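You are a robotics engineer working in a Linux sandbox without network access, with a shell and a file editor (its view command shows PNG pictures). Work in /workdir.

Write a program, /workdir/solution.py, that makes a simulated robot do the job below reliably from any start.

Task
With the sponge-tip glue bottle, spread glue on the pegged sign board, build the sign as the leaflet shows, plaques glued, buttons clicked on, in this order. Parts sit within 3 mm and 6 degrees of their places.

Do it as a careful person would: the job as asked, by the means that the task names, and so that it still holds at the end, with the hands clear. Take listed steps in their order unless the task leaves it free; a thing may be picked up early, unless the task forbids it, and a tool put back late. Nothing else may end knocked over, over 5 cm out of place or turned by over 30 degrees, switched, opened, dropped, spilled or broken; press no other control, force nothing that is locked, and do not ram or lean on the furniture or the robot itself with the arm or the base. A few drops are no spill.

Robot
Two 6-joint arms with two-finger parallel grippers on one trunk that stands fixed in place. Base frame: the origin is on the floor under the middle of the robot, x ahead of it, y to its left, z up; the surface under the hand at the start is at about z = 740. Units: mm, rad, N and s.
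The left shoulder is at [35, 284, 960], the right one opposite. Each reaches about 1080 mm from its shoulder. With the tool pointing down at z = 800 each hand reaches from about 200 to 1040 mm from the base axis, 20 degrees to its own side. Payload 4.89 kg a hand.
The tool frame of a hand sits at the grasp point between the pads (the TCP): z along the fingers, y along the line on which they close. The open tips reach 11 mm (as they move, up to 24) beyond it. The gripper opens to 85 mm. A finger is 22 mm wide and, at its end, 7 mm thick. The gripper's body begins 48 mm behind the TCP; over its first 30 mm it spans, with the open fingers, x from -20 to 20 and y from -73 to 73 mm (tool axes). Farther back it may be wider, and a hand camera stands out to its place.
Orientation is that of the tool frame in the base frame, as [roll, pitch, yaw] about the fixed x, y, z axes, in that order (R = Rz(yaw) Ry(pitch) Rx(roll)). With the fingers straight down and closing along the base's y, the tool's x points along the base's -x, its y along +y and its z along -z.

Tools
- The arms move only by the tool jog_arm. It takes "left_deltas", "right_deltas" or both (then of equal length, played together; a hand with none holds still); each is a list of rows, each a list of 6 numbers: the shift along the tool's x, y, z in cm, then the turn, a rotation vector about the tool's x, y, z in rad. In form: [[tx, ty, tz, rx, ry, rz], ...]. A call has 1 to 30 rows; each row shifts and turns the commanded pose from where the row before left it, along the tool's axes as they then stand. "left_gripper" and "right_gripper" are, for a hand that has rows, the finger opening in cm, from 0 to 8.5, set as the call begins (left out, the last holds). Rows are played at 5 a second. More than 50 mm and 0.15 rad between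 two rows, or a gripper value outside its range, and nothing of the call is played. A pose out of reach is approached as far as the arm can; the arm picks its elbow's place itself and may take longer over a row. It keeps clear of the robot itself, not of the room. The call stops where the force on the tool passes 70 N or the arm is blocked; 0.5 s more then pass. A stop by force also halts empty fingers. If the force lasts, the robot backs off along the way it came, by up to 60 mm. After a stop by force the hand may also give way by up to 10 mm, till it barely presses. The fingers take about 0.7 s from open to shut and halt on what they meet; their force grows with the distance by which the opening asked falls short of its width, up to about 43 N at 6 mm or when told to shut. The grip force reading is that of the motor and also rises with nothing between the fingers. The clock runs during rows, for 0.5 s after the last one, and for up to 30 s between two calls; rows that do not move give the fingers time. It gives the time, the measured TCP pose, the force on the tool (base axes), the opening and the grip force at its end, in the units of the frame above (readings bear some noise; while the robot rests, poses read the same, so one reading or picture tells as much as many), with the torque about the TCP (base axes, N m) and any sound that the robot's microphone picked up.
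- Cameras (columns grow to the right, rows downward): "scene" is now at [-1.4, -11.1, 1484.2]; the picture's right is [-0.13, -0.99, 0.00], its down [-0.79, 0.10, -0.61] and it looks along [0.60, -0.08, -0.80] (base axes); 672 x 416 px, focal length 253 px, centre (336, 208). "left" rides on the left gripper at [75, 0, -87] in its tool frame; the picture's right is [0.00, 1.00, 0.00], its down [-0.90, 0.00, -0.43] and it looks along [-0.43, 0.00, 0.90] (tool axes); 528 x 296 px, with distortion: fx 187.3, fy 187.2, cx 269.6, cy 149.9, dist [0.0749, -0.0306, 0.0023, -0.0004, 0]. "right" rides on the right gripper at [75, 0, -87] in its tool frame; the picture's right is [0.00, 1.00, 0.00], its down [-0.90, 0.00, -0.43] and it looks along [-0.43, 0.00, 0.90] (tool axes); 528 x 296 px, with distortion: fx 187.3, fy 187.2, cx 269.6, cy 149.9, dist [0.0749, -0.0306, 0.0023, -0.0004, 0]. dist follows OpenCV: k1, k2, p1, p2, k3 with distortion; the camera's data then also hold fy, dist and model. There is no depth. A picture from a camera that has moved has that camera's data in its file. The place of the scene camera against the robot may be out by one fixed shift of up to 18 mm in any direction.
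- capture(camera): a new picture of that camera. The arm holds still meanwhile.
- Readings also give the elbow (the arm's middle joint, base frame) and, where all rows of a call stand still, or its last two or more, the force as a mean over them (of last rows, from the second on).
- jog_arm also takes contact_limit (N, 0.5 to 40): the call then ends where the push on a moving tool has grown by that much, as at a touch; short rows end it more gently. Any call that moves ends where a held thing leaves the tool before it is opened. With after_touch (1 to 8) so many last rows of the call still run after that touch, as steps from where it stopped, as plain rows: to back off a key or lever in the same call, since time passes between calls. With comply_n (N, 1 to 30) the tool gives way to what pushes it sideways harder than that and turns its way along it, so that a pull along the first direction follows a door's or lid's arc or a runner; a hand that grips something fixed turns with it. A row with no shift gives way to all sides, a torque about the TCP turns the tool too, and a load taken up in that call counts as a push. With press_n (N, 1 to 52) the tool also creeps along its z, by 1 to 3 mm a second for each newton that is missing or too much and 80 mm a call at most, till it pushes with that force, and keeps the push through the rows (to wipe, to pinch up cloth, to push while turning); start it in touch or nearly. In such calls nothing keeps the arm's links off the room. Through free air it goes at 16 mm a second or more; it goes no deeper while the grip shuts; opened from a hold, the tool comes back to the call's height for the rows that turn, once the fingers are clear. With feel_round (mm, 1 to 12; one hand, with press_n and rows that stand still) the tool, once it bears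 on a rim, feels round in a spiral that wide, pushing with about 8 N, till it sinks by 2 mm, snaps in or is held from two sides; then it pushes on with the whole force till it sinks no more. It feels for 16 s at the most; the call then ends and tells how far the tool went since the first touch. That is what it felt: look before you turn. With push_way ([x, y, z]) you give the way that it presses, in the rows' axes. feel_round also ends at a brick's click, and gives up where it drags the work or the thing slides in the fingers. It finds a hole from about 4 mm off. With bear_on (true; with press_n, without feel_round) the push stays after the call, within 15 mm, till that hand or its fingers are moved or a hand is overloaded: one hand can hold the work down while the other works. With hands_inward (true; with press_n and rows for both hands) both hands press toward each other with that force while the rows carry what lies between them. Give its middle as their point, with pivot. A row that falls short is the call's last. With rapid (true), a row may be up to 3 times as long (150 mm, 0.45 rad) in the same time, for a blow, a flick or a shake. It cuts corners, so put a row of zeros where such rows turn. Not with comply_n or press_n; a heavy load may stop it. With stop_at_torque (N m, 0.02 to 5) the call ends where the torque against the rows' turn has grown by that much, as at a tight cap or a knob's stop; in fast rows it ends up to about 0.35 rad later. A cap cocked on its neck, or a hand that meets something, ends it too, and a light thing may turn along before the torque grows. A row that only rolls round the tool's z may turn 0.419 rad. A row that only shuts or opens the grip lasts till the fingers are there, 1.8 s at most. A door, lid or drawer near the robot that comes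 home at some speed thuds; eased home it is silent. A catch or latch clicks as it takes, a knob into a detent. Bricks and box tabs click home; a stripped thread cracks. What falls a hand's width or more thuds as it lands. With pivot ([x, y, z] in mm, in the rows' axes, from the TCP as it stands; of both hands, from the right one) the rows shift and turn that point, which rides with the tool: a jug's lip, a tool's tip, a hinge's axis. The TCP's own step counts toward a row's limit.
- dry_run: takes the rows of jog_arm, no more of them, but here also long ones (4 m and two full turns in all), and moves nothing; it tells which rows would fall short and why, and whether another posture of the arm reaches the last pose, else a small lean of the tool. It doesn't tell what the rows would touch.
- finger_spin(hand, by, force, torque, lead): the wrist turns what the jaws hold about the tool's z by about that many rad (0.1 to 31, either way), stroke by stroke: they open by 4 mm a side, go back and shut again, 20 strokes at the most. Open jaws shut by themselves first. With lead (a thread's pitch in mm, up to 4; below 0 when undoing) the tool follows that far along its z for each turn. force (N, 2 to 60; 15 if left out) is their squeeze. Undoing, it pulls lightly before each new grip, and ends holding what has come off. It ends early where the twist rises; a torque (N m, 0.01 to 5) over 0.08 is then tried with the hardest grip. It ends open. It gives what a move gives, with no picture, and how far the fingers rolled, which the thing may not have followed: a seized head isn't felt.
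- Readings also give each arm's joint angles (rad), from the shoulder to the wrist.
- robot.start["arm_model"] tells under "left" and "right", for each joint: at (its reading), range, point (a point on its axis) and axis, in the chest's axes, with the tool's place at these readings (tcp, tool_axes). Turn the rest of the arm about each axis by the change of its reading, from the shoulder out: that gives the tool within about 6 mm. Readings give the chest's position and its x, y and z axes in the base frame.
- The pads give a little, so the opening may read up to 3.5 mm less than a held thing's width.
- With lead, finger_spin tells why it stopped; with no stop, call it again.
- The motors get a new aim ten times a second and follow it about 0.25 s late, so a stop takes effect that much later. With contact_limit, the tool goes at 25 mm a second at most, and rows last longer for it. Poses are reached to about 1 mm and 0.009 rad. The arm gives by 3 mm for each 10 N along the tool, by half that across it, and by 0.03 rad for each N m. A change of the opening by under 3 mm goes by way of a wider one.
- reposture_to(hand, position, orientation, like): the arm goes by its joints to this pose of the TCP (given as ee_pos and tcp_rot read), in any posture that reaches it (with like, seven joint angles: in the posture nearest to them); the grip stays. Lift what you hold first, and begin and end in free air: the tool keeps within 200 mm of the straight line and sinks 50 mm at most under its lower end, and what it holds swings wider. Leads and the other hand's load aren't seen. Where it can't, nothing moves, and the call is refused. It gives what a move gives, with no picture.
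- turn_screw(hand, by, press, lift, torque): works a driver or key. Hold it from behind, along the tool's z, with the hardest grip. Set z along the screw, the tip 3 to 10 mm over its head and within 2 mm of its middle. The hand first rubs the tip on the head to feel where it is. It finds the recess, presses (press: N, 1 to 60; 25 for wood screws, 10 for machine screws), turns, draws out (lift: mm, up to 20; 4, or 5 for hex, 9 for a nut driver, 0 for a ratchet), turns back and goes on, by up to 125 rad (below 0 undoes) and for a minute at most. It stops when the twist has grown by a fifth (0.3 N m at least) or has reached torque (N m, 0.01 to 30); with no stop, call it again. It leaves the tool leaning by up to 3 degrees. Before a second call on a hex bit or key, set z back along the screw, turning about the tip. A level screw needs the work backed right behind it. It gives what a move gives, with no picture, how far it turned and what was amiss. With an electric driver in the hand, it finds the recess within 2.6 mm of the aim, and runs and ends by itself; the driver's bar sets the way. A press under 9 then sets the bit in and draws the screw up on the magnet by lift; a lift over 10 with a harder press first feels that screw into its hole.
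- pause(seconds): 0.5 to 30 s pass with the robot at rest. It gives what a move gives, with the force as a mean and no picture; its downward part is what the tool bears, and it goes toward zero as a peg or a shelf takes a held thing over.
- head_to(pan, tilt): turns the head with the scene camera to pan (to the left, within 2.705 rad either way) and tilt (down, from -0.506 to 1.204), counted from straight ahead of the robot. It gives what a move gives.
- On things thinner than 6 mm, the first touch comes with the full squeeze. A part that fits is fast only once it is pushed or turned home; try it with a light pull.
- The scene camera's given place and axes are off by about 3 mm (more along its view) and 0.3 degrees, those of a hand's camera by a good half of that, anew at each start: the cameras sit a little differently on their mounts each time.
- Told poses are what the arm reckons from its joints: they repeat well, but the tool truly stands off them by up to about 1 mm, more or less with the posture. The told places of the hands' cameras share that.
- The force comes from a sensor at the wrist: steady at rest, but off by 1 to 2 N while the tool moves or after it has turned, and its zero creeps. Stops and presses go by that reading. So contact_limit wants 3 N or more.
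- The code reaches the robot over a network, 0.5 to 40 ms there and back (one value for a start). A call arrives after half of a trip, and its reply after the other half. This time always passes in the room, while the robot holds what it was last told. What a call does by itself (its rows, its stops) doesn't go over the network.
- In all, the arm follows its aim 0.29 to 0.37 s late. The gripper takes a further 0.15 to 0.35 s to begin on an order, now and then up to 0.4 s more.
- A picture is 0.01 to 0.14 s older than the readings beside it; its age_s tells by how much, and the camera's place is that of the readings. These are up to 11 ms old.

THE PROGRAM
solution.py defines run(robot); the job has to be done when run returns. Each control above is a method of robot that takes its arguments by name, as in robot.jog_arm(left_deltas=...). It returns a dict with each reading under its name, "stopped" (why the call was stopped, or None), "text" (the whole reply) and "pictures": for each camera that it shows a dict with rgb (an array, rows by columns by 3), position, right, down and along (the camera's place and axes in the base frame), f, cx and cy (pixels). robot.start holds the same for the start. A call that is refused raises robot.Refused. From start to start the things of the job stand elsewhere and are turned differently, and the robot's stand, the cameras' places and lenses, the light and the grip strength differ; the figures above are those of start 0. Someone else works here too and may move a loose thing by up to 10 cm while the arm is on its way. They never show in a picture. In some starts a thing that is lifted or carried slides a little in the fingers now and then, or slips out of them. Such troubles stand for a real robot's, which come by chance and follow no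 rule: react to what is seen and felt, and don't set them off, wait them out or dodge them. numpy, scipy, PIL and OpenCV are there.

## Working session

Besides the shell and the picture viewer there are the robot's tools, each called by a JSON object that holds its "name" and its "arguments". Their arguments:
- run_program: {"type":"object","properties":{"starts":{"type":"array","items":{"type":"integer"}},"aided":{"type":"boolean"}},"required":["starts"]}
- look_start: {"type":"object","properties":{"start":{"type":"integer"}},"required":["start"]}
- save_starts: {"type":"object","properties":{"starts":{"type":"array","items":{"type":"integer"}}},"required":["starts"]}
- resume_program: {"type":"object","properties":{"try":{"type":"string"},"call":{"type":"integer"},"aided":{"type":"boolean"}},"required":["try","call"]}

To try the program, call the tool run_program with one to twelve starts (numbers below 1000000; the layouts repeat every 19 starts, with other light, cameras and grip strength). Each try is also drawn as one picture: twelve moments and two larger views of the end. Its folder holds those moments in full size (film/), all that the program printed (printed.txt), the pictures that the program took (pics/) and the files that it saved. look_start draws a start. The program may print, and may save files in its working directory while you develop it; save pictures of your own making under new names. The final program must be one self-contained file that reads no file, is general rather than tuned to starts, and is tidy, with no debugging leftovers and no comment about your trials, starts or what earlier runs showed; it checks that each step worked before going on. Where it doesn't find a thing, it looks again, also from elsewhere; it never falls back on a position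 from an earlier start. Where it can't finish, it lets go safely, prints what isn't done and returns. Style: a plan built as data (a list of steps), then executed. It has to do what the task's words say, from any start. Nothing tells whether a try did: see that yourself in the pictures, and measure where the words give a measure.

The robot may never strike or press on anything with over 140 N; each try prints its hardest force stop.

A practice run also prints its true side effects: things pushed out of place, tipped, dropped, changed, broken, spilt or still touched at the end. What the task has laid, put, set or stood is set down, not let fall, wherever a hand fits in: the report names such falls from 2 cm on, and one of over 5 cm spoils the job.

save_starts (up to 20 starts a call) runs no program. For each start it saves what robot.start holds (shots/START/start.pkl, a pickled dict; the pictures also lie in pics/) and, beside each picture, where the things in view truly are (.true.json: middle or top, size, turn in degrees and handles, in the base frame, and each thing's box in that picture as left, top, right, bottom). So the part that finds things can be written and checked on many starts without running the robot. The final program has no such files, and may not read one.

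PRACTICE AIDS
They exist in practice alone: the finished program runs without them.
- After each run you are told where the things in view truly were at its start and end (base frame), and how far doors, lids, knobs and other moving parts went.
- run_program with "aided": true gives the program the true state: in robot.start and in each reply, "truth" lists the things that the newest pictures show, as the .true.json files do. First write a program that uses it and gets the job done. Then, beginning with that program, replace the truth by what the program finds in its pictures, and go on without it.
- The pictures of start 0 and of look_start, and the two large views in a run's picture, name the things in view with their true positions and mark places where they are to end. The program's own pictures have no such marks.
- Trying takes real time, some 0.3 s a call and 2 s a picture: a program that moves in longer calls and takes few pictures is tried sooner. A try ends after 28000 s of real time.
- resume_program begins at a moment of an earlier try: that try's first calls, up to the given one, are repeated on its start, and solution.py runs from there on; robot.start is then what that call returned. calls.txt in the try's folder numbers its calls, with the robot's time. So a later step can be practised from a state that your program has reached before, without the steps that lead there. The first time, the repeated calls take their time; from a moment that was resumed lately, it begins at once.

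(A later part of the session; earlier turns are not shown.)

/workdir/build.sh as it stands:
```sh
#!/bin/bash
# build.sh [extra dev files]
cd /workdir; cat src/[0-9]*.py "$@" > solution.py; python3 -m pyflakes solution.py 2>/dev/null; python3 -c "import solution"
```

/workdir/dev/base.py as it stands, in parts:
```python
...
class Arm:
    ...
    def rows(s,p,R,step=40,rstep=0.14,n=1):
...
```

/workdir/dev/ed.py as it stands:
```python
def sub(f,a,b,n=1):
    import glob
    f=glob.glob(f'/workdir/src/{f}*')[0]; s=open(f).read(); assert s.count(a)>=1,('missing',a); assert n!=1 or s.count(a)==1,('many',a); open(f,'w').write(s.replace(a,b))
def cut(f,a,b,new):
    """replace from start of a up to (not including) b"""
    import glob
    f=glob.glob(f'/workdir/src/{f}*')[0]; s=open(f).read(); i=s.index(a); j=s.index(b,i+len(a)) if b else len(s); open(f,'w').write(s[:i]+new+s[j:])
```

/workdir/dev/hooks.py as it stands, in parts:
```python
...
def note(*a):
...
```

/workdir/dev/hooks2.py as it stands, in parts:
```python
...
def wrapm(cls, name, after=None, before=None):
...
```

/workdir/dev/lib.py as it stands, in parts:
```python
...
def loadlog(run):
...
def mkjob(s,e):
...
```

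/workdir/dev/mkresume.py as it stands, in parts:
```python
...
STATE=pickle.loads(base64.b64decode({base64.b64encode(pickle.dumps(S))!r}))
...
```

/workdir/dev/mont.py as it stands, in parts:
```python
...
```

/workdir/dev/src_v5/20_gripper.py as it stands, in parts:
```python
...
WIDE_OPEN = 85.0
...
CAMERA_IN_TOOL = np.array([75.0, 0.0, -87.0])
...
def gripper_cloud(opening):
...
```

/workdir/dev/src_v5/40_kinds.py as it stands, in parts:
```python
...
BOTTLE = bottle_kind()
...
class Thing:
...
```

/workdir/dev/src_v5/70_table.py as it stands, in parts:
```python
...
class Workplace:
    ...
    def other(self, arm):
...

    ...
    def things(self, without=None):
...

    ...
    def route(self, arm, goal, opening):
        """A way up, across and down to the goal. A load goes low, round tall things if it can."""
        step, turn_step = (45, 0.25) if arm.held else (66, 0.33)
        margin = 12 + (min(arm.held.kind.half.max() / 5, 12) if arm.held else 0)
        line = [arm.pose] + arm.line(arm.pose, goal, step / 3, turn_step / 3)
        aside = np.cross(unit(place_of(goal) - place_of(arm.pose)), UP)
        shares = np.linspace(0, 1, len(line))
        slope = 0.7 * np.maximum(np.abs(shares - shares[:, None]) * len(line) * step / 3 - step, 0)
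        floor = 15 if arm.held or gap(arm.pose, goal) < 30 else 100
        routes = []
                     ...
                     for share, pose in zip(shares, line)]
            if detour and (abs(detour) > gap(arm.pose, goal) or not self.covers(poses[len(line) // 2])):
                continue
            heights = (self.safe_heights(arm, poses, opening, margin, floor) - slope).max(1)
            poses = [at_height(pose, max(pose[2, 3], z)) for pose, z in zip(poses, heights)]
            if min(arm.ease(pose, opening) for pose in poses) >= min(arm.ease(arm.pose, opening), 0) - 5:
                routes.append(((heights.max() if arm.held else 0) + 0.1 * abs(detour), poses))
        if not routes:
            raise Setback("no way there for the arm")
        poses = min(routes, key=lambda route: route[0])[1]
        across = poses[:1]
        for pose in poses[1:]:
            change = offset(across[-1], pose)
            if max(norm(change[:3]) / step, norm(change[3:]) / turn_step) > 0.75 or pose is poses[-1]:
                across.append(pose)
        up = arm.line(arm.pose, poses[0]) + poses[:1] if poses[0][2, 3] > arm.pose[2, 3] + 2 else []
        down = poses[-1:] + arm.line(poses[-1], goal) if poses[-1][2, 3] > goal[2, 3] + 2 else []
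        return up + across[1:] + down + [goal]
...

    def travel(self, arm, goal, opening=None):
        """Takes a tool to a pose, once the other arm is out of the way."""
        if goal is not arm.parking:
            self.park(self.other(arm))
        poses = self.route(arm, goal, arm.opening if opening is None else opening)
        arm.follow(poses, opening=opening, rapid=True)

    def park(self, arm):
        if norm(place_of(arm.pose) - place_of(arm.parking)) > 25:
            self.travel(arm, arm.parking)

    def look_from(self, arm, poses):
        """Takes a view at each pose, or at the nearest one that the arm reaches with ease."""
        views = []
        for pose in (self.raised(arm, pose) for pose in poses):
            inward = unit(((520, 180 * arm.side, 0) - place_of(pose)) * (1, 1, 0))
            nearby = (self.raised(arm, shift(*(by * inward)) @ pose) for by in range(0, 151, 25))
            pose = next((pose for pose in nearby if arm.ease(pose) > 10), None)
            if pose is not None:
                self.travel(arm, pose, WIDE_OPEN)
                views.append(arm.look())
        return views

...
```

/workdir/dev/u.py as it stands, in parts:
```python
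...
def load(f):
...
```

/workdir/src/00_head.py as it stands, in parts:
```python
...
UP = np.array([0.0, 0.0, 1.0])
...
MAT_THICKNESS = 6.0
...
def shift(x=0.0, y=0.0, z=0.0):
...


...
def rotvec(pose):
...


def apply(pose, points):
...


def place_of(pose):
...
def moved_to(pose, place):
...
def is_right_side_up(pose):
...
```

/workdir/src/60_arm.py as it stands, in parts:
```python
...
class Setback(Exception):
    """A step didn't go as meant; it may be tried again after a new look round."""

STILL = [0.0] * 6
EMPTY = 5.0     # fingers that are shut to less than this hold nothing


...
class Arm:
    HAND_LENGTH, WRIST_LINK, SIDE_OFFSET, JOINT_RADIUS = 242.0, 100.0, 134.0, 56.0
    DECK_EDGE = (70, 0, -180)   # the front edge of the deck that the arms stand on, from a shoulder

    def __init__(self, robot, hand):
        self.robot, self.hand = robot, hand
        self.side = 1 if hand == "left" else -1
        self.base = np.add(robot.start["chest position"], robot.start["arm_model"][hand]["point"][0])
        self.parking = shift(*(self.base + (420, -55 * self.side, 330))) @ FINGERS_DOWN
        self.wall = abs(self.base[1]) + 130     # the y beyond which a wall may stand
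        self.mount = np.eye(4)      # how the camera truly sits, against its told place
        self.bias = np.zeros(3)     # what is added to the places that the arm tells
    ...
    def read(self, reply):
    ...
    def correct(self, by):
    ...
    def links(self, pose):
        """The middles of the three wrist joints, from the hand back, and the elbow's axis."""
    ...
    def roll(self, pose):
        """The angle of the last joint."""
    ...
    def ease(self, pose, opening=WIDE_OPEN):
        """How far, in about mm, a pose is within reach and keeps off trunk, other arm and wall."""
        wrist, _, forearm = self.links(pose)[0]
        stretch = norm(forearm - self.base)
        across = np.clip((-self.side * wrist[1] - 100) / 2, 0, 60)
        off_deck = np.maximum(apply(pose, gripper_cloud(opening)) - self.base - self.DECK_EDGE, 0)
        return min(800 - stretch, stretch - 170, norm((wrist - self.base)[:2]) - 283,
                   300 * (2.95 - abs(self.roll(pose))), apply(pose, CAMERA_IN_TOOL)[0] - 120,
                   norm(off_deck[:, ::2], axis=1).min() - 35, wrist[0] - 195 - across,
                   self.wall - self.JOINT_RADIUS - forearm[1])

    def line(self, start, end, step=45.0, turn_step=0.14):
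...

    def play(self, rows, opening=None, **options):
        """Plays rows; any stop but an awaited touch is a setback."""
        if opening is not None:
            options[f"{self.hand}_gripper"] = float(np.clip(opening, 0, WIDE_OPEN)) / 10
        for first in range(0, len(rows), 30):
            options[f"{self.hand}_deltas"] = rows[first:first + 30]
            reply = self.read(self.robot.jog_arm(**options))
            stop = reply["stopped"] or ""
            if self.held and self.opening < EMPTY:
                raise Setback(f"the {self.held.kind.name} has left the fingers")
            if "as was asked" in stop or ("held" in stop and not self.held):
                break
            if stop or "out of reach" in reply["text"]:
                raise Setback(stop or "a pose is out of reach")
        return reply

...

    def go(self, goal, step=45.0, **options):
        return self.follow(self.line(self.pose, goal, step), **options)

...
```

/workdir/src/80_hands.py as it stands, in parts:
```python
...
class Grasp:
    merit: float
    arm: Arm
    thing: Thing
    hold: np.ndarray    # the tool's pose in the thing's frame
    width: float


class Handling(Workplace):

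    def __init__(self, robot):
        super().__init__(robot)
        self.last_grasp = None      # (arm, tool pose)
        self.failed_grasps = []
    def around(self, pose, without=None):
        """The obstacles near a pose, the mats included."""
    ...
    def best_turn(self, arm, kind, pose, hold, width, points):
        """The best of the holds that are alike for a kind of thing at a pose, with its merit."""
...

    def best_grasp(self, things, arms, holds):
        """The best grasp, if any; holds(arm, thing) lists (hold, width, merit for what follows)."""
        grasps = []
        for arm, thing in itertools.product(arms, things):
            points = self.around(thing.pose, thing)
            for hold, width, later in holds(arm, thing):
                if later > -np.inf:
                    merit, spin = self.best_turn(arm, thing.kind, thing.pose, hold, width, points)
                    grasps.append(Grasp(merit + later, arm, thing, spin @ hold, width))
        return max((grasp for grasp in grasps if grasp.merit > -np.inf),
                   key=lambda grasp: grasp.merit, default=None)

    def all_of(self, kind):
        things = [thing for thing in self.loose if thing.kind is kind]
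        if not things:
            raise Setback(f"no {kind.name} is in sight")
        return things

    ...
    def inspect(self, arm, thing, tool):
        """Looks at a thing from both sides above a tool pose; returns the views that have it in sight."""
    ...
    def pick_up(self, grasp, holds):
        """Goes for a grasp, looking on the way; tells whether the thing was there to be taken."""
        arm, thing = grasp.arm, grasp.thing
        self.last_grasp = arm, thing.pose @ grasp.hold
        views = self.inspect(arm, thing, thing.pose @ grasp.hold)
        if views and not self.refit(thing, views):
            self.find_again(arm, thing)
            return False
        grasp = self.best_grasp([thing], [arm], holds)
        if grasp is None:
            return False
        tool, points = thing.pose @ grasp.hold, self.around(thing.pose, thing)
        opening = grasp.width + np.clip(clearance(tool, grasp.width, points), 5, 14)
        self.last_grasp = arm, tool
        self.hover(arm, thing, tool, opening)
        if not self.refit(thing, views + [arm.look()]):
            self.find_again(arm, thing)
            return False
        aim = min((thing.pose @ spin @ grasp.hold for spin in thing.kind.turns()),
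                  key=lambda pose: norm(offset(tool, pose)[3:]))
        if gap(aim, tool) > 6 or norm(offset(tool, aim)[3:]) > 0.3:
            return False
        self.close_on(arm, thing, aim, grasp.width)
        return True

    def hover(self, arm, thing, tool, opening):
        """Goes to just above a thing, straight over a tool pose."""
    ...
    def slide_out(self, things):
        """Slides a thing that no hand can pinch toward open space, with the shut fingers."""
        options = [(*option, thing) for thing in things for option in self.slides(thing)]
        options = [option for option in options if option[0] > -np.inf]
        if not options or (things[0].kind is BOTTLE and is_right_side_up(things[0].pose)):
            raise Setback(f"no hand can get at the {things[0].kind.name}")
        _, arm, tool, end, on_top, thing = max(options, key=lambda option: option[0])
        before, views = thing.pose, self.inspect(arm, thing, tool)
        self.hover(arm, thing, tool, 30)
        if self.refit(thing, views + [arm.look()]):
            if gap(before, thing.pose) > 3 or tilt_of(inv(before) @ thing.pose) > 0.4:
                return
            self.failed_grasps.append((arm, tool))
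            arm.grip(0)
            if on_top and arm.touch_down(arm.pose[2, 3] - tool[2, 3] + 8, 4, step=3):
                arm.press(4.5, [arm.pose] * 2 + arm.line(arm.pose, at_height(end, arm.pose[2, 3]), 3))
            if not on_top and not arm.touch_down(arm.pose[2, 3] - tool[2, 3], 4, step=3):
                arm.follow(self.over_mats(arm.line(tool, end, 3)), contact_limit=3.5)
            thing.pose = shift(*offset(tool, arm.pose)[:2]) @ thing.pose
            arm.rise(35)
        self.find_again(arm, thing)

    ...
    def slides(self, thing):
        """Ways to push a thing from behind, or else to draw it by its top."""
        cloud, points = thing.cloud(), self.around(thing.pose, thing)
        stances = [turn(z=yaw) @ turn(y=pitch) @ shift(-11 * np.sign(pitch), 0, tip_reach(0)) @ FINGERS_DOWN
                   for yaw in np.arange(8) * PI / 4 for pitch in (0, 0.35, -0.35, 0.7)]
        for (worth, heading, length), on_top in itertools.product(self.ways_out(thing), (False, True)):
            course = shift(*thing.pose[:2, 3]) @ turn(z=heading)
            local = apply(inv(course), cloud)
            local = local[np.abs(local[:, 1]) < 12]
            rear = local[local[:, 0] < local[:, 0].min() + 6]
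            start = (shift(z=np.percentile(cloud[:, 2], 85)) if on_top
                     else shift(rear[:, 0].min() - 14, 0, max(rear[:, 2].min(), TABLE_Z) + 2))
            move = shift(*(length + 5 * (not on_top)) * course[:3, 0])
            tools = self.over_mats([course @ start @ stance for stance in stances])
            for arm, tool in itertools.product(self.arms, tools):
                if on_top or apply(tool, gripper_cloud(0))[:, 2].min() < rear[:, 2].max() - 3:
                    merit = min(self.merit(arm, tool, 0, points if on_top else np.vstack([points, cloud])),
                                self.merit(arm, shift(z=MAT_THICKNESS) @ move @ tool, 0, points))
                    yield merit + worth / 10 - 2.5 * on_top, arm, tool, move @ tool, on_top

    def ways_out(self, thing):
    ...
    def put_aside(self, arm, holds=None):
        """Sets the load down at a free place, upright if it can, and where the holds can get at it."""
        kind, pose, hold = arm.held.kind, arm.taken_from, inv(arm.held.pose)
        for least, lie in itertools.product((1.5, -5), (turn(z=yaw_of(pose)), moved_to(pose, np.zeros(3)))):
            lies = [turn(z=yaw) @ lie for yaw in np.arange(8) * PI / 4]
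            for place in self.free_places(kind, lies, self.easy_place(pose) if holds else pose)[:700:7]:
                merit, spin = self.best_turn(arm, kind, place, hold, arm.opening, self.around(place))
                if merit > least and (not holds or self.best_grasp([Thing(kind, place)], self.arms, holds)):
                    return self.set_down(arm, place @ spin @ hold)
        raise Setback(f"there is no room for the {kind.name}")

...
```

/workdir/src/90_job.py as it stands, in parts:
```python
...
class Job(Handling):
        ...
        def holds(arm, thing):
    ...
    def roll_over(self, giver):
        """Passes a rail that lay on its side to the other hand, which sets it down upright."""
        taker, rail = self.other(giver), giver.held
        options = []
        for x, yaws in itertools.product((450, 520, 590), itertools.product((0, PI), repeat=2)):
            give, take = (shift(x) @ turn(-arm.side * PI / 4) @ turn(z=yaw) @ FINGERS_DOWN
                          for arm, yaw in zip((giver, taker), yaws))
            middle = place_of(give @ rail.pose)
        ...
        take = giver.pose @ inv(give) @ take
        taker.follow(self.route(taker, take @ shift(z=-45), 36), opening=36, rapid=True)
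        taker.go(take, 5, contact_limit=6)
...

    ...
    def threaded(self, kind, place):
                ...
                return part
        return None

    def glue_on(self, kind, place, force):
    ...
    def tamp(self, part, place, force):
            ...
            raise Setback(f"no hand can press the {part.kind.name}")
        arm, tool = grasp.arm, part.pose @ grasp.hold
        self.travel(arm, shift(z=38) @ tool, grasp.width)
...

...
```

```bash
cd /workdir && tail -12 runs/024_start112/calls.txt | cut -c1-400; cat dev/x6.py; cat dev/reach2.py; cat dev/lib.py
```

```text
599 944.0 s jog_arm
600 945.3 s jog_arm
601 946.4 s jog_arm
602 946.4 s capture
603 951.6 s jog_arm
604 955.4 s jog_arm
605 955.4 s capture
606 956.6 s jog_arm
607 957.4 s jog_arm
608 958.3 s jog_arm
609 959.2 s jog_arm
610 960.1 s jog_arm


def run(robot):
    import pickle
    job = Job(robot); out = []
    rng = np.random.default_rng(int(abs(robot.start['left_ee_pos'][0] * 10 + robot.start['right_ee_pos'][1] * 1000)))
    def dry(arm, poses):
        steps = [inv(a) @ b for a, b in zip([arm.pose] + poses, poses)]
        return robot.dry_run(**{arm.hand + '_deltas': [[*map(float, place_of(s) / 10), *map(float, rotvec(s))] for s in steps]})['text'], len(steps)
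    for arm in (job.right, job.left):
        arm.wall = 5000
        for w in (0, 60):
            job.travel(arm, shift(380, 200 * arm.side, 1080) @ FINGERS_DOWN, w)
            n = 0
            while n < 110:
                goal = shift(rng.uniform(160, 300), arm.side * rng.uniform(-120, 480), rng.uniform(755, 850)) @ turn(z=rng.uniform(-PI, PI)) @ turn(y=rng.choice([0, .25, -.25, .5, -.5, .75, -.75])) @ FINGERS_DOWN
                if not -35 < min(arm.ease(goal), arm.ease(shift(z=60) @ goal)) < 45 or abs(arm.roll(goal)) > 2.7: continue
                n += 1
                out.append((arm.hand, w, goal, *dry(arm, arm.line(arm.pose, shift(130, 0, 60) @ goal, 900, 1.2) + [goal])))
    pickle.dump(out, open('dry.pkl', 'wb'))
from lib import *
import re
from collections import Counter
class R: start=pickle.load(open('shots/17/start.pkl','rb'))
A={h:Arm(R,h) for h in('left','right')}
for a in A.values(): a.wall=5000
O=[]
for f in glob.glob('runs/023*/dry.pkl'):
    for h,w,g,t,n in pickle.load(open(f,'rb')):
        m=re.search(r'fall short: row ([\d, ]+) \(row \d+: ([^;]*); short by ([\d.]+)',t)
        O.append((A[h],w,g,None if not m else (m.group(1)==str(n),m.group(2),float(m.group(3)))))
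if __name__=='__main__':
    print(Counter((o[3] and o[3][:2]) for o in O), A['left'].base, A['right'].base)
    E=np.array([a.ease(g) for a,w,g,r in O]); ok=np.array([r is None for *_,r in O])
    for lo in range(-35,60,10): m=(E>=lo)&(E<lo+10); print(lo,m.sum(),ok[m].mean().round(2))
import glob,sys,pickle,json,time
sys.path.insert(0,'/workdir/dev')
_src=''.join(open(f).read() for f in sorted(glob.glob('/workdir/src/[0-9]*.py')))
import os
open(f'/tmp/sol{os.getpid()}','w').write(_src); os.system(f'cp /tmp/sol{os.getpid()} /workdir/dev/.s{os.getpid()}; mv /workdir/dev/.s{os.getpid()} /workdir/dev/sol.py')
from sol import *
import sol
from mont import mont
np.set_printoptions(precision=2,suppress=True,linewidth=170)
def mkview(c,mount=np.eye(4)):
    T=shift(*c['p']); T[:3,:3]=c['R']; return View(c,mount,T,c['w'])
def truth(s): return json.load(open(f'/workdir/shots/{s%19}/pics/000_scene.true.json'))['things']
def draw(view,items,scale=3,crop=None,cue=None,mask=True):
    im=np.clip(view.image[:,:,::-1]*185,0,255) if cue is None else np.dstack([np.clip(view.cue(cue),0,1)*255]*3)
    im=np.ascontiguousarray(im.astype(np.uint8))
    if mask: im[view.clear<.5,0]=np.maximum(im[view.clear<.5,0],90)
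    im=cv2.resize(im,None,fx=scale,fy=scale,interpolation=cv2.INTER_CUBIC); allp=[]
    for shape,pose in items:
        e,b=shape.seen_from(apply(inv(pose),place_of(view.camera)))
        px=(view.project(apply(pose,e['at']))+.5)*scale-.5; allp.append(px)
        for p,bb in zip(np.rint(px).astype(int),b):
            if 0<=p[0]<im.shape[1] and 0<=p[1]<im.shape[0]: im[p[1]:p[1]+1+(scale>4),p[0]:p[0]+1+(scale>4)]=(255,255,0) if bb else (255,0,255)
    if crop:
        c=np.vstack(allp[:1]).mean(0); im=cv2.getRectSubPix(im,crop,tuple(map(float,np.clip(np.rint(c),0,[im.shape[1]-1,im.shape[0]-1]))))
    return im
from u import load
def fileview(f,w=85,mount=np.eye(4)):
    c=load(f); v=View(c); C=shift(*CAMERA_IN_TOOL); C[:3,:3]=np.array([[0,1,0],[-.903,0,-.4297],[-.4297,0,.903]]).T
    return View(c,mount,v.told@inv(C),w)
from scipy.optimize import least_squares
def fitdims(make,q0,obs,names,sp=(5,5,5,.05,.05,.05),iters=4,reach=(3,2,1.5,1.5),qs=3.):
    """obs: list of (views,pose); shape params fitted with frozen sample counts"""
    q=np.array(q0,float); counts=[]; orig=sol.spaced; state={'i':None}
    def sp_(a,b,s):
        a,b=np.asarray(a,float),np.asarray(b,float)
        if state['i'] is None: n=max(1,round(norm(b-a)/s)); counts.append(n)
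        else: n=counts[state['i']]; state['i']+=1
        return a+np.outer((np.arange(n)+.5)/n,b-a),norm(b-a)/n
    sol.spaced=sp_; make(q)
    def mk(q): state['i']=0; return make(q)
    poses=[p for _,p in obs]; n=len(q)
    for it in range(iters):
        sh=mk(q); J=np.array([(mk(q+.01*e).edges['at']-sh.edges['at'])/.01 for e in np.eye(n)])
        from scipy.spatial import cKDTree
        tree=cKDTree(np.c_[sh.edges['at'],sh.edges['along']]); S=[]
        for k,(vs,_) in enumerate(obs):
            for v in vs:
                s=Sighting(v,sh,poses[k],None)
                if len(s.edges)>3: s.match(inv(v.camera)@poses[k],reach[min(it,len(reach)-1)]); S.append((s,k,tree.query(np.c_[s.edges['at'],s.edges['along']])[1],s.edges['at'].copy(),inv(v.camera)))
        def res(z):
            o=[];P=[nudged(p,z[n+6*k:n+6*k+6]*[1,1,1,.01,.01,.01]) for k,p in enumerate(poses)]
            for s,k,i,b,C in S:
                s.edges['at']=b+np.tensordot(z[:n],J[:,i],1); o.append(s.misses(C@P[k])*np.sqrt(s.weights))
            return np.r_[np.concatenate(o),(q+z[:n]-q0)/qs*.2,np.concatenate([offset(o_[1],p)/sp*.2 for o_,p in zip(obs,P)])]
        z=least_squares(res,np.zeros(n+6*len(obs)),loss='soft_l1',f_scale=.25,max_nfev=15).x
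        r=res(z); q=q+z[:n]; poses=[nudged(p,z[n+6*k:n+6*k+6]*[1,1,1,.01,.01,.01]) for k,p in enumerate(poses)]
    sh=mk(q); sol.spaced=orig
    print(' '.join(f'{a}={b:.2f}' for a,b in zip(names.split(),q)),'med %.2f'%np.median(np.abs(r[r!=0])))
    return q,sh,poses
def loadlog(run):
    d=glob.glob(f'/workdir/runs/{run}')[0]; L=pickle.load(open(d+'/log.pkl','rb')); V=[]; M={}
    for k,c in L:
        if k=='view' and not np.allclose(c['mount'],np.eye(4)): M[c['hand']]=c['mount']
    class Lazy(list):
        def __getitem__(s,i):
            if isinstance(i,slice): return [s[j] for j in range(*i.indices(len(s)))]
            c=list.__getitem__(s,i)
            if isinstance(c,dict):
                v=View(dict(c,rgb=cv2.imdecode(c['rgb'],1)),M.get(c['hand'],np.eye(4)),c['tool'],c['w']); v.c=c; v.index=i; s[i]=c=v
            return c
    return Lazy([c for k,c in L if k=='view']),[e for e in L if e[0]!='view']
def mkjob(s,e):
    class R: start=pickle.load(open(f'/workdir/shots/{s%19}/start.pkl','rb'))
    j=Job(R); K={k.name:k for k in LOOSE_KINDS}
    j.board,j.middle,j.mats=e['board'],e['middle'],e['mats']; j.leaflet=Thing(LEAFLET,e['leaflet']); j.left.wall=j.middle[1]+600
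    j.loose=[Thing(K[n],p) for n,p in e['loose']]; j.mounted=[Thing(K[n],p) for n,p in e['mounted']]; return j
```

```bash
cd /workdir && grep -h "out of reach, app" runs/024_start150/trace.txt runs/024_start112/trace.txt | sed 's/.*{.left hand/{/' | cut -c1-500 | head -8; cat > /tmp/a.py <<'E'
from lib import *
s=pickle.load(open('shots/17/start.pkl','rb'))
print(s['chest position'], s['arm_model']['left'])
for r in ('024_start112','024_start131','024_start150'):
    V,L=loadlog(r); print(r,[e[1]['arm_model']['left']['point'][0] for e in L if e[0]=='model'])
E
./py /tmp/a.py; grep bias runs/024_start1{12,31,50}/trace.txt; ls runs/024_start112/film
```

```text
{ out of reach, approached as far as the arm can': "row 8 (row 8: the arm would meet the robot's body; short by 12.0 mm and 0.0 rad)"}
{ out of reach, approached as far as the arm can': "row 8 (row 8: the arm would meet the robot's body; short by 12.0 mm and 0.0 rad)"}
{ out of reach, approached as far as the arm can': "row 8 (row 8: the arm would meet the robot's body; short by 11.0 mm and 0.0 rad)"}
{ out of reach, approached as far as the arm can': "row 8 (row 8: the arm would meet the robot's body; short by 12.0 mm and 0.0 rad)"}
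{ out of reach, approached as far as the arm can': "row 8 (row 8: the arm would meet the robot's body; short by 12.0 mm and 0.0 rad)"}
{ out of reach, approached as far as the arm can': 'row 2 (row 2: the arm would meet the other arm; short by 10.0 mm and 0.0 rad)'}
{ out of reach, approached as far as the arm can': 'row 1 (row 1: the arm would meet the other arm; short by 11.0 mm and 0.0 rad)'}
{ out of reach, approached as far as the arm can': 'row 1 (row 1: the arm would meet the other arm; short by 10.0 mm and 0.0 rad)'}
[-0.1, 0.0, 959.9] {'at': [0.15411, 0.28606, 0.0, 1.54863, 1.83399, 1.57115, 0.15272], 'range': [[-2.96706, 2.96706], [-1.65806, 1.95477], [0.0, 0.0], [0.03491, 2.86234], [-1.15192, 4.76475], [-2.96706, 2.96706], [-3.05433, 3.05433]], 'point': [[60.0, 420.0, 0.0], [38.8, 283.6, 0.0], [38.8, 283.6, 0.0], [177.4, 394.7, 407.7], [551.4, 336.6, 305.5], [531.9, 211.1, 305.5], [630.6, 195.8, 205.4]], 'axis': [[0.0, 0.0, -1.0], [0.1535, 0.9881, 0.0], [0.0, 0.0, 0.0], [0.1535, 0.9881, 0.0], [-0.1535, -0.9881, 0.0], [0.9881, -0.1535, -0.0007], [0.0007, -0.0004, 1.0]], 'slides': [False, False, False, False, False, False, False], 'tcp': [630.5, 195.8, 63.4], 'tool_axes': [[-1.0, 0.0013, 0.0007], [0.0013, 1.0, 0.0004], [-0.0007, 0.0004, -1.0]]}
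024_start112 [[60.0, 420.0, 0.0]]
024_start131 [[60.0, 420.0, 0.0]]
024_start150 [[60.0, 420.0, 0.0]]
runs/024_start112/trace.txt: bias right [ 2.84 -0.36  0.6 ]
runs/024_start112/trace.txt: bias left [ 3.28 -0.84 -1.11]
runs/024_start131/trace.txt: bias right [ 1.06 -1.46 -0.18]
runs/024_start131/trace.txt: bias left [ 1.74 -1.98 -0.27]
runs/024_start150/trace.txt: bias right [-1.14 -0.18 -0.18]
runs/024_start150/trace.txt: bias left [-1.28 -0.57 -0.46]
00_0s.png
01_38s.png
02_84s.png
03_127s.png
04_185s.png
05_232s.png
06_324s.png
07_401s.png
08_552s.png
09_763s.png
10_847s.png
11_960s.png
```

View /workdir/runs/024_start112/film.png

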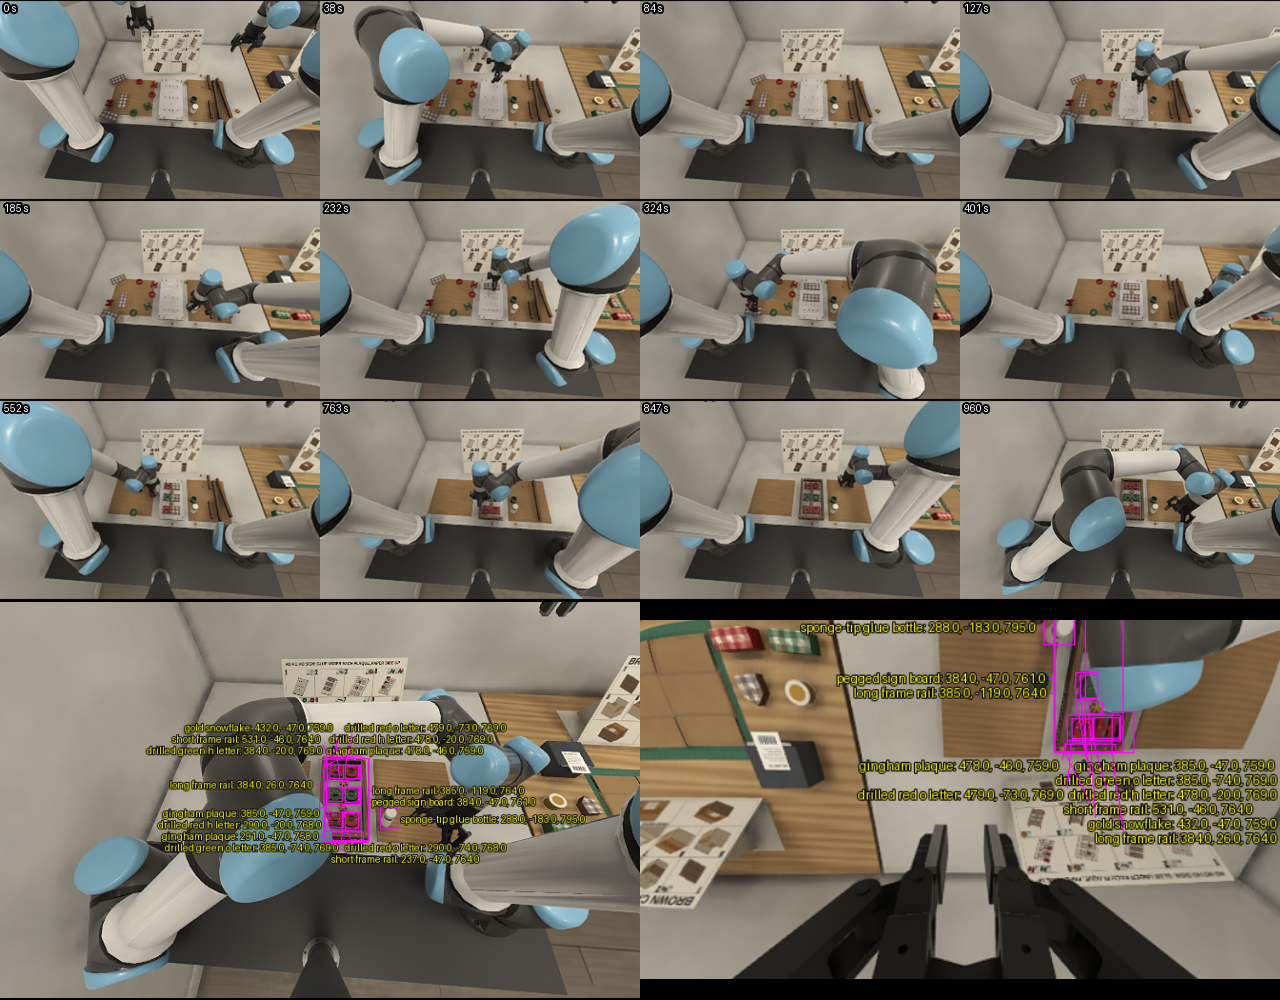

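```bash
cd /workdir && cat > /tmp/a.py <<'E'
from lib import *
from collections import Counter
import re
T=[t for f in glob.glob('runs/023*/dry.pkl') for h,w,g,t,n in pickle.load(open(f,'rb'))]
for k,n in Counter(re.sub(r'-?[\d.]+','N',t) for t in T).most_common(12): print(n,k[:420])
V,L=loadlog('024_start112'); e=[e[1] for e in L if e[0]=='step'][-1]; j=mkjob(112,e); a=j.left
tool=V[141].c['tool']; g=moved_to(tool,(223.18-9.4,-257.34-4.2,867.39-28.36)); h=moved_to(tool,(223.18,-257.34,867.39))
for p in (tool,g,h): print(a.ease(p),a.links(p)[0],apply(p,CAMERA_IN_TOOL))
r=j.right; print(r.links(r.parking))
E
./py /tmp/a.py; grep -l dry_run dev/*.py runs/*/printed.txt 2>/dev/null | head
```

```text
1493 every row is in reach
77 right hand would fall short: row N (row N: the arm would meet the robot's body; short by N mm and N rad; no clear posture reaches the last pose from here)
68 left hand would fall short: row N (row N: the arm would meet the robot's body; short by N mm and N rad; no clear posture reaches the last pose from here; it does with the tool turned by [N, N, N] rad about the base axes)
61 right hand would fall short: row N (row N: the arm would meet the robot's body; short by N mm and N rad; no clear posture reaches the last pose from here; it does with the tool turned by [N, N, N] rad about the base axes)
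61 left hand would fall short: row N (row N: the arm would meet the robot's body; short by N mm and N rad; no clear posture reaches the last pose from here)
78.1564582086894 [[ 357.72 -321.8  1090.45]
 [ 311.53 -246.5  1137.31]
 [ 425.75 -176.44 1137.31]] [ 285.32 -203.3   988.63]
21.014275923306172 [[ 276.01 -356.4  1052.79]
 [ 238.43 -276.25 1099.3 ]
 [ 359.75 -219.35 1099.3 ]] [ 203.61 -237.9   950.98]
30.414275923306207 [[ 285.41 -352.2  1081.15]
 [ 246.8  -272.57 1127.72]
 [ 367.38 -214.11 1127.72]] [ 213.01 -233.7   979.34]
(array([[ 479.9 , -365.  , 1531.9 ],
       [ 381.73, -345.95, 1531.9 ],
       [ 356.21, -477.5 , 1531.9 ]]), array([0.19, 0.98, 0.  ]))
dev/x1.py
dev/x3.py
dev/x6.py
```

```bash
cd /workdir && python3 - <<'E'
import sys; sys.path.insert(0,'dev')
from ed import *
sub('60','''    DECK_EDGE = (70, 0, -180)   # the front edge of the deck that the arms stand on, from a shoulder
''','''    DECK_EDGE = (70, 0, -180)   # the front edge of the deck that the arms stand on, from a shoulder
''')
sub('60','''        off_deck = np.maximum(apply(pose, gripper_cloud(opening)) - self.base - self.DECK_EDGE, 0)
        return min(800 - stretch, stretch - 170, norm((wrist - self.base)[:2]) - 283,
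                   300 * (2.95 - abs(self.roll(pose))), apply(pose, CAMERA_IN_TOOL)[0] - 120,
                   norm(off_deck[:, ::2], axis=1).min() - 35, wrist[0] - 195 - across,
                   self.wall - self.JOINT_RADIUS - forearm[1])
''','''        gripper = apply(pose, gripper_cloud(opening)) - self.base
        off_deck = norm(np.maximum(gripper - self.DECK_EDGE, 0)[:, ::2], axis=1).min()
        off_other_shoulder = norm(gripper - (35, -665 * self.side, 0), axis=1).min()
        return min(800 - stretch, stretch - 170, norm((wrist - self.base)[:2]) - 283,
                   300 * (2.95 - abs(self.roll(pose))), apply(pose, CAMERA_IN_TOOL)[0] - 120,
                   off_deck - 35, off_other_shoulder - 105, wrist[0] - 195 - across,
                   self.wall - self.JOINT_RADIUS - forearm[1])
''')
cut('60','    def play(self, rows','    def go(self, goal','''    def rows(self, poses):
        steps = [inv(a) @ b for a, b in zip([self.pose] + poses, poses)]
        return [[*map(float, place_of(step) / 10), *map(float, rotvec(step))] for step in steps]

    def would_reach(self, poses):
        return "fall short" not in self.robot.dry_run(**{f"{self.hand}_deltas": self.rows(poses)})["text"]

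    def play(self, rows, opening=None, **options):
        """Plays rows; a lost load, or any stop but an awaited touch, is a setback."""
        if opening is not None:
            options[f"{self.hand}_gripper"] = float(np.clip(opening, 0, WIDE_OPEN)) / 10
        for first in range(0, len(rows), MOST_ROWS):
            options[f"{self.hand}_deltas"] = rows[first:first + MOST_ROWS]
            reply = self.read(self.robot.jog_arm(**options))
            stop = reply["stopped"] or ""
            if self.held and self.opening < EMPTY:
                raise Setback(f"the {self.held.kind.name} has left the fingers")
            if stop and "as was asked" not in stop and (self.held or "held" not in stop):
                raise Setback(stop)
            if stop or "out of reach" in reply["text"]:
                break
        return reply

    def follow(self, poses, **options):
        """Goes through the poses. Where the arm falls short, it goes back the way it came."""
        way = [self.pose] + poses
        reply = self.play(self.rows(poses), **options)
        if "out of reach" in reply["text"]:
            nearest = np.argmin([norm(place_of(pose) - place_of(self.pose)) for pose in way])
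            self.play(self.rows(way[:max(nearest, 1)][::-1]), rapid=True)
            raise Setback("a pose is out of reach")
        return reply

''')
sub('60','STILL = [0.0] * 6\n','STILL = [0.0] * 6\nMOST_ROWS = 30\n')
sub('70','''"""A way up, across and down to the goal. A load goes low, round tall things if it can."""''','''"""A way up, across and down to the goal, if any. A load goes low, round tall things if it can."""''')
sub('70','''            raise Setback("no way there for the arm")
        poses = min(routes''','''            return None
        poses = min(routes''')
sub('70','''        poses = self.route(arm, goal, arm.opening if opening is None else opening)
''','''        poses = self.route(arm, goal, arm.opening if opening is None else opening)
        if poses is None:
            raise Setback("no way there for the arm")
''')
sub('70','''    def park(self, arm):''','''    def reaches(self, arm, poses, opening=WIDE_OPEN):
        """Whether an arm can travel to the poses. Close to its limits, the robot is asked."""
        if min(arm.ease(pose, opening) for pose in poses) > 60:
            return True
        self.park(self.other(arm))
        way = self.route(arm, poses[0], opening)
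        return way is not None and arm.would_reach(way[::len(way) // 25 + 1] + poses)

    def park(self, arm):''')
sub('70','''            pose = next((pose for pose in nearby if arm.ease(pose) > 10), None)
''','''            pose = next((pose for pose in nearby if arm.ease(pose) > 10 and self.reaches(arm, [pose])), None)
''')
cut('80','    def best_grasp(self','    def all_of(','''    def grasps(self, things, arms, holds):
        """The possible grasps; holds(arm, thing) lists (hold, width, merit for what follows)."""
        grasps = []
        for arm, thing in itertools.product(arms, things):
            points = self.around(thing.pose, thing)
            for hold, width, later in holds(arm, thing):
                if later > -np.inf:
                    merit, spin = self.best_turn(arm, thing.kind, thing.pose, hold, width, points)
                    grasps.append(Grasp(merit + later, arm, thing, spin @ hold, width))
        return [grasp for grasp in grasps if grasp.merit > -np.inf]

    def best_of(self, grasps):
        """The best of the grasps that its arm can get to, if any."""
        for grasp in sorted(grasps, key=lambda grasp: -grasp.merit)[:20]:
            if self.reaches(grasp.arm, [grasp.tool, shift(*grasp.slide) @ grasp.tool], grasp.width + 14):
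                return grasp
        return None

    def best_grasp(self, things, arms, holds):
        return self.best_of(self.grasps(things, arms, holds))

''')
sub('80','''    hold: np.ndarray    # the tool's pose in the thing's frame
    width: float
''','''    hold: np.ndarray            # the tool's pose in the thing's frame
    width: float
    slide: tuple = (0, 0, 0)    # how far the thing is to be slid, if it isn't to be lifted
    on_top: bool = False        # whether it is then drawn by its top rather than pushed

    @property
    def tool(self):
        return self.thing.pose @ self.hold
''')
sub('80','''        self.last_grasp = arm, thing.pose @ grasp.hold
        views = self.inspect(arm, thing, thing.pose @ grasp.hold)''','''        self.last_grasp = arm, grasp.tool
        views = self.inspect(arm, thing, grasp.tool)''')
sub('80','tool, points = thing.pose @ grasp.hold, self','tool, points = grasp.tool, self')
cut('80','        options = [(*option, thing) for thing in things','        before, views = thing.pose','''        grasp = self.best_of(grasp for thing in things for grasp in self.slides(thing))
        if grasp is None or (grasp.thing.kind is BOTTLE and is_right_side_up(grasp.thing.pose)):
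            raise Setback(f"no hand can get at the {things[0].kind.name}")
        arm, thing, tool, end = grasp.arm, grasp.thing, grasp.tool, shift(*grasp.slide) @ grasp.tool
''')
sub('80','self.hover(arm, thing, tool, 30)','self.hover(arm, thing, tool, 14)')
sub('80','''            if on_top and arm.touch_down''','''            if grasp.on_top and arm.touch_down''')
sub('80','''            if not on_top and not arm.touch_down''','''            if not grasp.on_top and not arm.touch_down''')
sub('80','''            move = shift(*(length + 5 * (not on_top)) * course[:3, 0])
''','''            slide = (length + 5 * (not on_top)) * course[:3, 0]
''')
sub('80','''                                self.merit(arm, shift(z=MAT_THICKNESS) @ move @ tool, 0, points))
                    yield merit + worth / 10 - 2.5 * on_top, arm, tool, move @ tool, on_top
''','''                                self.merit(arm, shift(*slide + MAT_THICKNESS * UP) @ tool, 0, points))
                    if merit > -np.inf:
                        yield Grasp(merit + worth / 10 - 2.5 * on_top, arm, thing, inv(thing.pose) @ tool,
                                    0, slide, on_top)
''')
sub('80','self.best_grasp([Thing(kind, place)], self.arms, holds)','self.grasps([Thing(kind, place)], self.arms, holds)')
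sub('90','arm, tool = grasp.arm, part.pose @ grasp.hold','arm, tool = grasp.arm, grasp.tool')
E
cat >> dev/hooks2.py <<'E'
wrapm(Arm,'would_reach',lambda a,r,b,poses: r or note(' DRY no',a.hand,place_of(poses[-1]),a.ease(poses[-1],14),a.ease(poses[-1])))
E
cat dev/mkresume.py; cat dev/slideplan.py
```

```text
"""mkresume.py RUN 'step text' : writes dev/resume.py, prints the call to resume at"""
import sys,glob,pickle,base64,re,numpy as np
d=glob.glob(f'/workdir/runs/{sys.argv[1]}*')[0]; text=sys.argv[2]
L=pickle.load(open(d+'/log.pkl','rb')); T=open(d+'/trace.txt').read().split('\n')
i=[n for n,l in enumerate(T) if l.startswith('STEP') and text in l][0]
t=float([l for l in T[:i] if l.startswith('   .')][-1].split()[1])
calls=[l.split() for l in open(d+'/calls.txt')]
call=max(int(c[0]) for c in calls if c[0].isdigit() and float(c[1])<=t+.01 and c[3]!='capture')
S={'mounts':{}}
for k,e in L:
    if k=='view':
        if not np.allclose(e['mount'],np.eye(4)): S['mounts'][e['hand']]=e['mount']
    elif k in('survey','seat','step'):
        S.update(e)
        if k=='step' and text in e['text']: break
        if '009' in d and k=='seat' and len(e['mounted'])==sum(l.startswith(' seat') for l in T[:i]): break
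n=int(re.search(r'start(\d+)',d).group(1))
S['arm_model']=dict(L).get('model',{}).get('arm_model') or pickle.load(open(f'/workdir/shots/{n%19}/start.pkl','rb'))['arm_model']; S['text']=T[i][5:]
open('/workdir/dev/resume.py','w').write(f'''
import base64
STATE=pickle.loads(base64.b64decode({base64.b64encode(pickle.dumps(S))!r}))
_init=Job.__init__
def _init2(j,robot):
    robot.start['arm_model']=STATE['arm_model']; _init(j,robot); K={{k.name:k for k in LOOSE_KINDS}}
    j.board,j.middle,j.mats=STATE['board'],STATE['middle'],STATE['mats']; j.leaflet=Thing(LEAFLET,STATE['leaflet']); j.surveys=1
    j.loose=[Thing(K[n],p) for n,p in STATE['loose']]; j.mounted=[Thing(K[n],p) for n,p in STATE['mounted']]
    for p in j.mounted: j.sign+=p.kind.shape.placed(p.pose)
    for a in j.arms: a.mount=STATE['mounts'][a.hand]
    j.left.wall=j.middle[1]+600; j.glued_at=STATE.get('glued_at',j.glued_at); j.bottle_home=STATE.get('bottle_home')
Job.__init__=_init2
_plan=make_plan
def make_plan():
    p=_plan(); return p[[s.text for s in p].index(STATE['text']):]
''')
print(d.split('/')[-1],'call',call,S['text'],len(S['mounted']),len(S['loose']))
from lib import *
run=sys.argv[1]; txt=sys.argv[2]; kind={k.name:k for k in LOOSE_KINDS}[sys.argv[3]]
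V,L=loadlog(run); e=[e for k,e in L if k=='step' and txt in e['text']][0]
j=mkjob(int(run.split('start')[1]),e)
step=[s for s in make_plan() if s.arguments and s.arguments[0] is kind][-1]
for th in j.all_of(kind):
  print('--',place_of(th.pose),np.degrees(tilt_of(th.pose)))
  for it in range(5):
    holds=j.part_holds(th,step.arguments[1])
    g=j.best_grasp([th],j.arms,holds); tag='grasp'
    if not g: g=j.best_grasp([th],j.arms,lambda a,t:[(h,w,max(l,-5)) for h,w,l in holds(a,t)]); tag='makeshift'
    if g: T=th.pose@g.hold; print(tag,g.arm.hand,g.merit,place_of(T),180-np.degrees(tilt_of(T)),'ease',g.arm.ease(T,g.width+14),'room',clearance(T,g.width,j.around(th.pose,th))); break
    t0=time.time(); print([(round(w),round(np.degrees(wrap(h))),l) for w,h,l in j.ways_out(th)[:8]])
    o=sorted(j.slides(th),key=lambda o:-o[0])
    for top in (False,True):
        for m,a,t,en,tp in [x for x in o if x[4]==top][:1]: print('  ',round(m,2),a.hand,place_of(t),offset(t,en)[:2],'axis',t[:3,2],tp,round(time.time()-t0,1))
    m,a,t,en,tp=o[0]; th.pose=en@inv(t)@th.pose
```

```bash
cd /workdir && python3 - <<'E'
import sys; sys.path.insert(0,'dev')
from ed import *
cut('70','    def travel(self','    def reaches(','''    def move(self, arm, goal, opening=None):
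        poses = self.route(arm, goal, arm.opening if opening is None else opening)
        if poses is None:
            raise Setback("no way there for the arm")
        arm.follow(poses, opening=opening, rapid=True)

    def park(self, arm):
        if norm(place_of(arm.pose) - place_of(arm.parking)) > 25:
            self.move(arm, arm.parking)

    def travel(self, arm, goal, opening=None):
        """Takes a tool to a pose, once the other arm is out of the way."""
        self.park(self.other(arm))
        self.move(arm, goal, opening)

''')
sub('70','''    def park(self, arm):
        if norm(place_of(arm.pose) - place_of(arm.parking)) > 25:
            self.travel(arm, arm.parking)

''','')
sub('90','taker.follow(self.route(taker, take @ shift(z=-45), 36), opening=36, rapid=True)','self.move(taker, take @ shift(z=-45), 36)')
s=open('dev/mkresume.py').read()
s=s.replace("n=int(re.search","S['bias']={l.split()[1]:np.array(l[l.index('[')+1:l.index(']')].split(),float) for l in T if l.startswith(' bias')}\nn=int(re.search")
s=s.replace("a.mount=STATE['mounts'][a.hand]","a.mount=STATE['mounts'][a.hand]; a.correct(STATE['bias'].get(a.hand,np.zeros(3)))")
open('dev/mkresume.py','w').write(s)
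E
python3 dev/mkresume.py 024_start150 'plaque 3' && ./build.sh dev/hooks.py dev/hooks2.py dev/resume.py
```

```text
024_start150 call 183 put on plaque 3 of 3 2 19
```

{"name": "resume_program", "arguments": {"try": "024_start150", "call": 183, "aided": true}}

```text
start 150: the program ran to its end; ended at 1000 s after 469 calls; force stops 0; side effects: none; picture: runs/025_start150/film.png
truly, at the start (base frame, mm): sponge-tip glue bottle middle [288.0, -182.0, 795.0], turned 140.0 degrees; pegged sign board middle [385.0, -45.0, 761.0], turned -90.0 degrees; gingham plaque middle [526.0, 361.0, 750.0], turned -58.0 degrees; drilled red h letter middle [322.0, 374.0, 751.0], turned 179.0 degrees; drilled red o letter middle [512.0, 197.0, 752.0], turned -172.0 degrees; gingham plaque middle [345.0, 287.0, 750.0], turned 1.0 degrees; drilled green h letter middle [313.0, 111.0, 752.0], turned 118.0 degrees; drilled green o letter middle [260.0, 199.0, 752.0], turned -103.0 degrees; gingham plaque middle [232.0, 351.0, 748.0], turned 75.0 degrees; drilled red h letter middle [491.0, 83.0, 752.0], turned -99.0 degrees; drilled red o letter middle [407.0, 90.0, 752.0], turned 124.0 degrees; long frame rail middle [396.0, -355.0, 756.0], turned -90.0 degrees; short frame rail middle [314.0, -305.0, 756.0], turned 0.0 degrees; gold snowflake middle [531.0, -154.0, 749.0], turned 5.0 degrees; long frame rail middle [421.0, -406.0, 756.0], turned 97.0 degrees; short frame rail middle [539.0, -323.0, 756.0], turned 1.0 degrees
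truly, at the end (base frame, mm): sponge-tip glue bottle middle [288.0, -182.0, 795.0], turned 133.0 degrees; pegged sign board middle [384.0, -45.0, 761.0], turned -90.0 degrees; gingham plaque middle [385.0, -46.0, 758.0], turned -90.0 degrees; drilled red h letter middle [290.0, -19.0, 769.0], turned -90.0 degrees; drilled red o letter middle [478.0, -73.0, 768.0], turned 90.0 degrees; gingham plaque middle [478.0, -46.0, 758.0], turned 90.0 degrees; drilled green h letter middle [384.0, -19.0, 768.0], turned 90.0 degrees; drilled green o letter middle [384.0, -73.0, 768.0], turned -90.0 degrees; gingham plaque middle [290.0, -46.0, 758.0], turned 90.0 degrees; drilled red h letter middle [478.0, -19.0, 768.0], turned -90.0 degrees; drilled red o letter middle [290.0, -72.0, 768.0], turned 90.0 degrees; long frame rail middle [384.0, -117.0, 764.0], turned -90.0 degrees; short frame rail middle [531.0, -46.0, 764.0], turned 90.0 degrees; gold snowflake middle [431.0, -46.0, 759.0], turned -90.0 degrees; long frame rail middle [385.0, 27.0, 764.0], turned -90.0 degrees; short frame rail middle [237.0, -45.0, 764.0], turned 90.0 degrees
The sign is built.
setbacks 0
```

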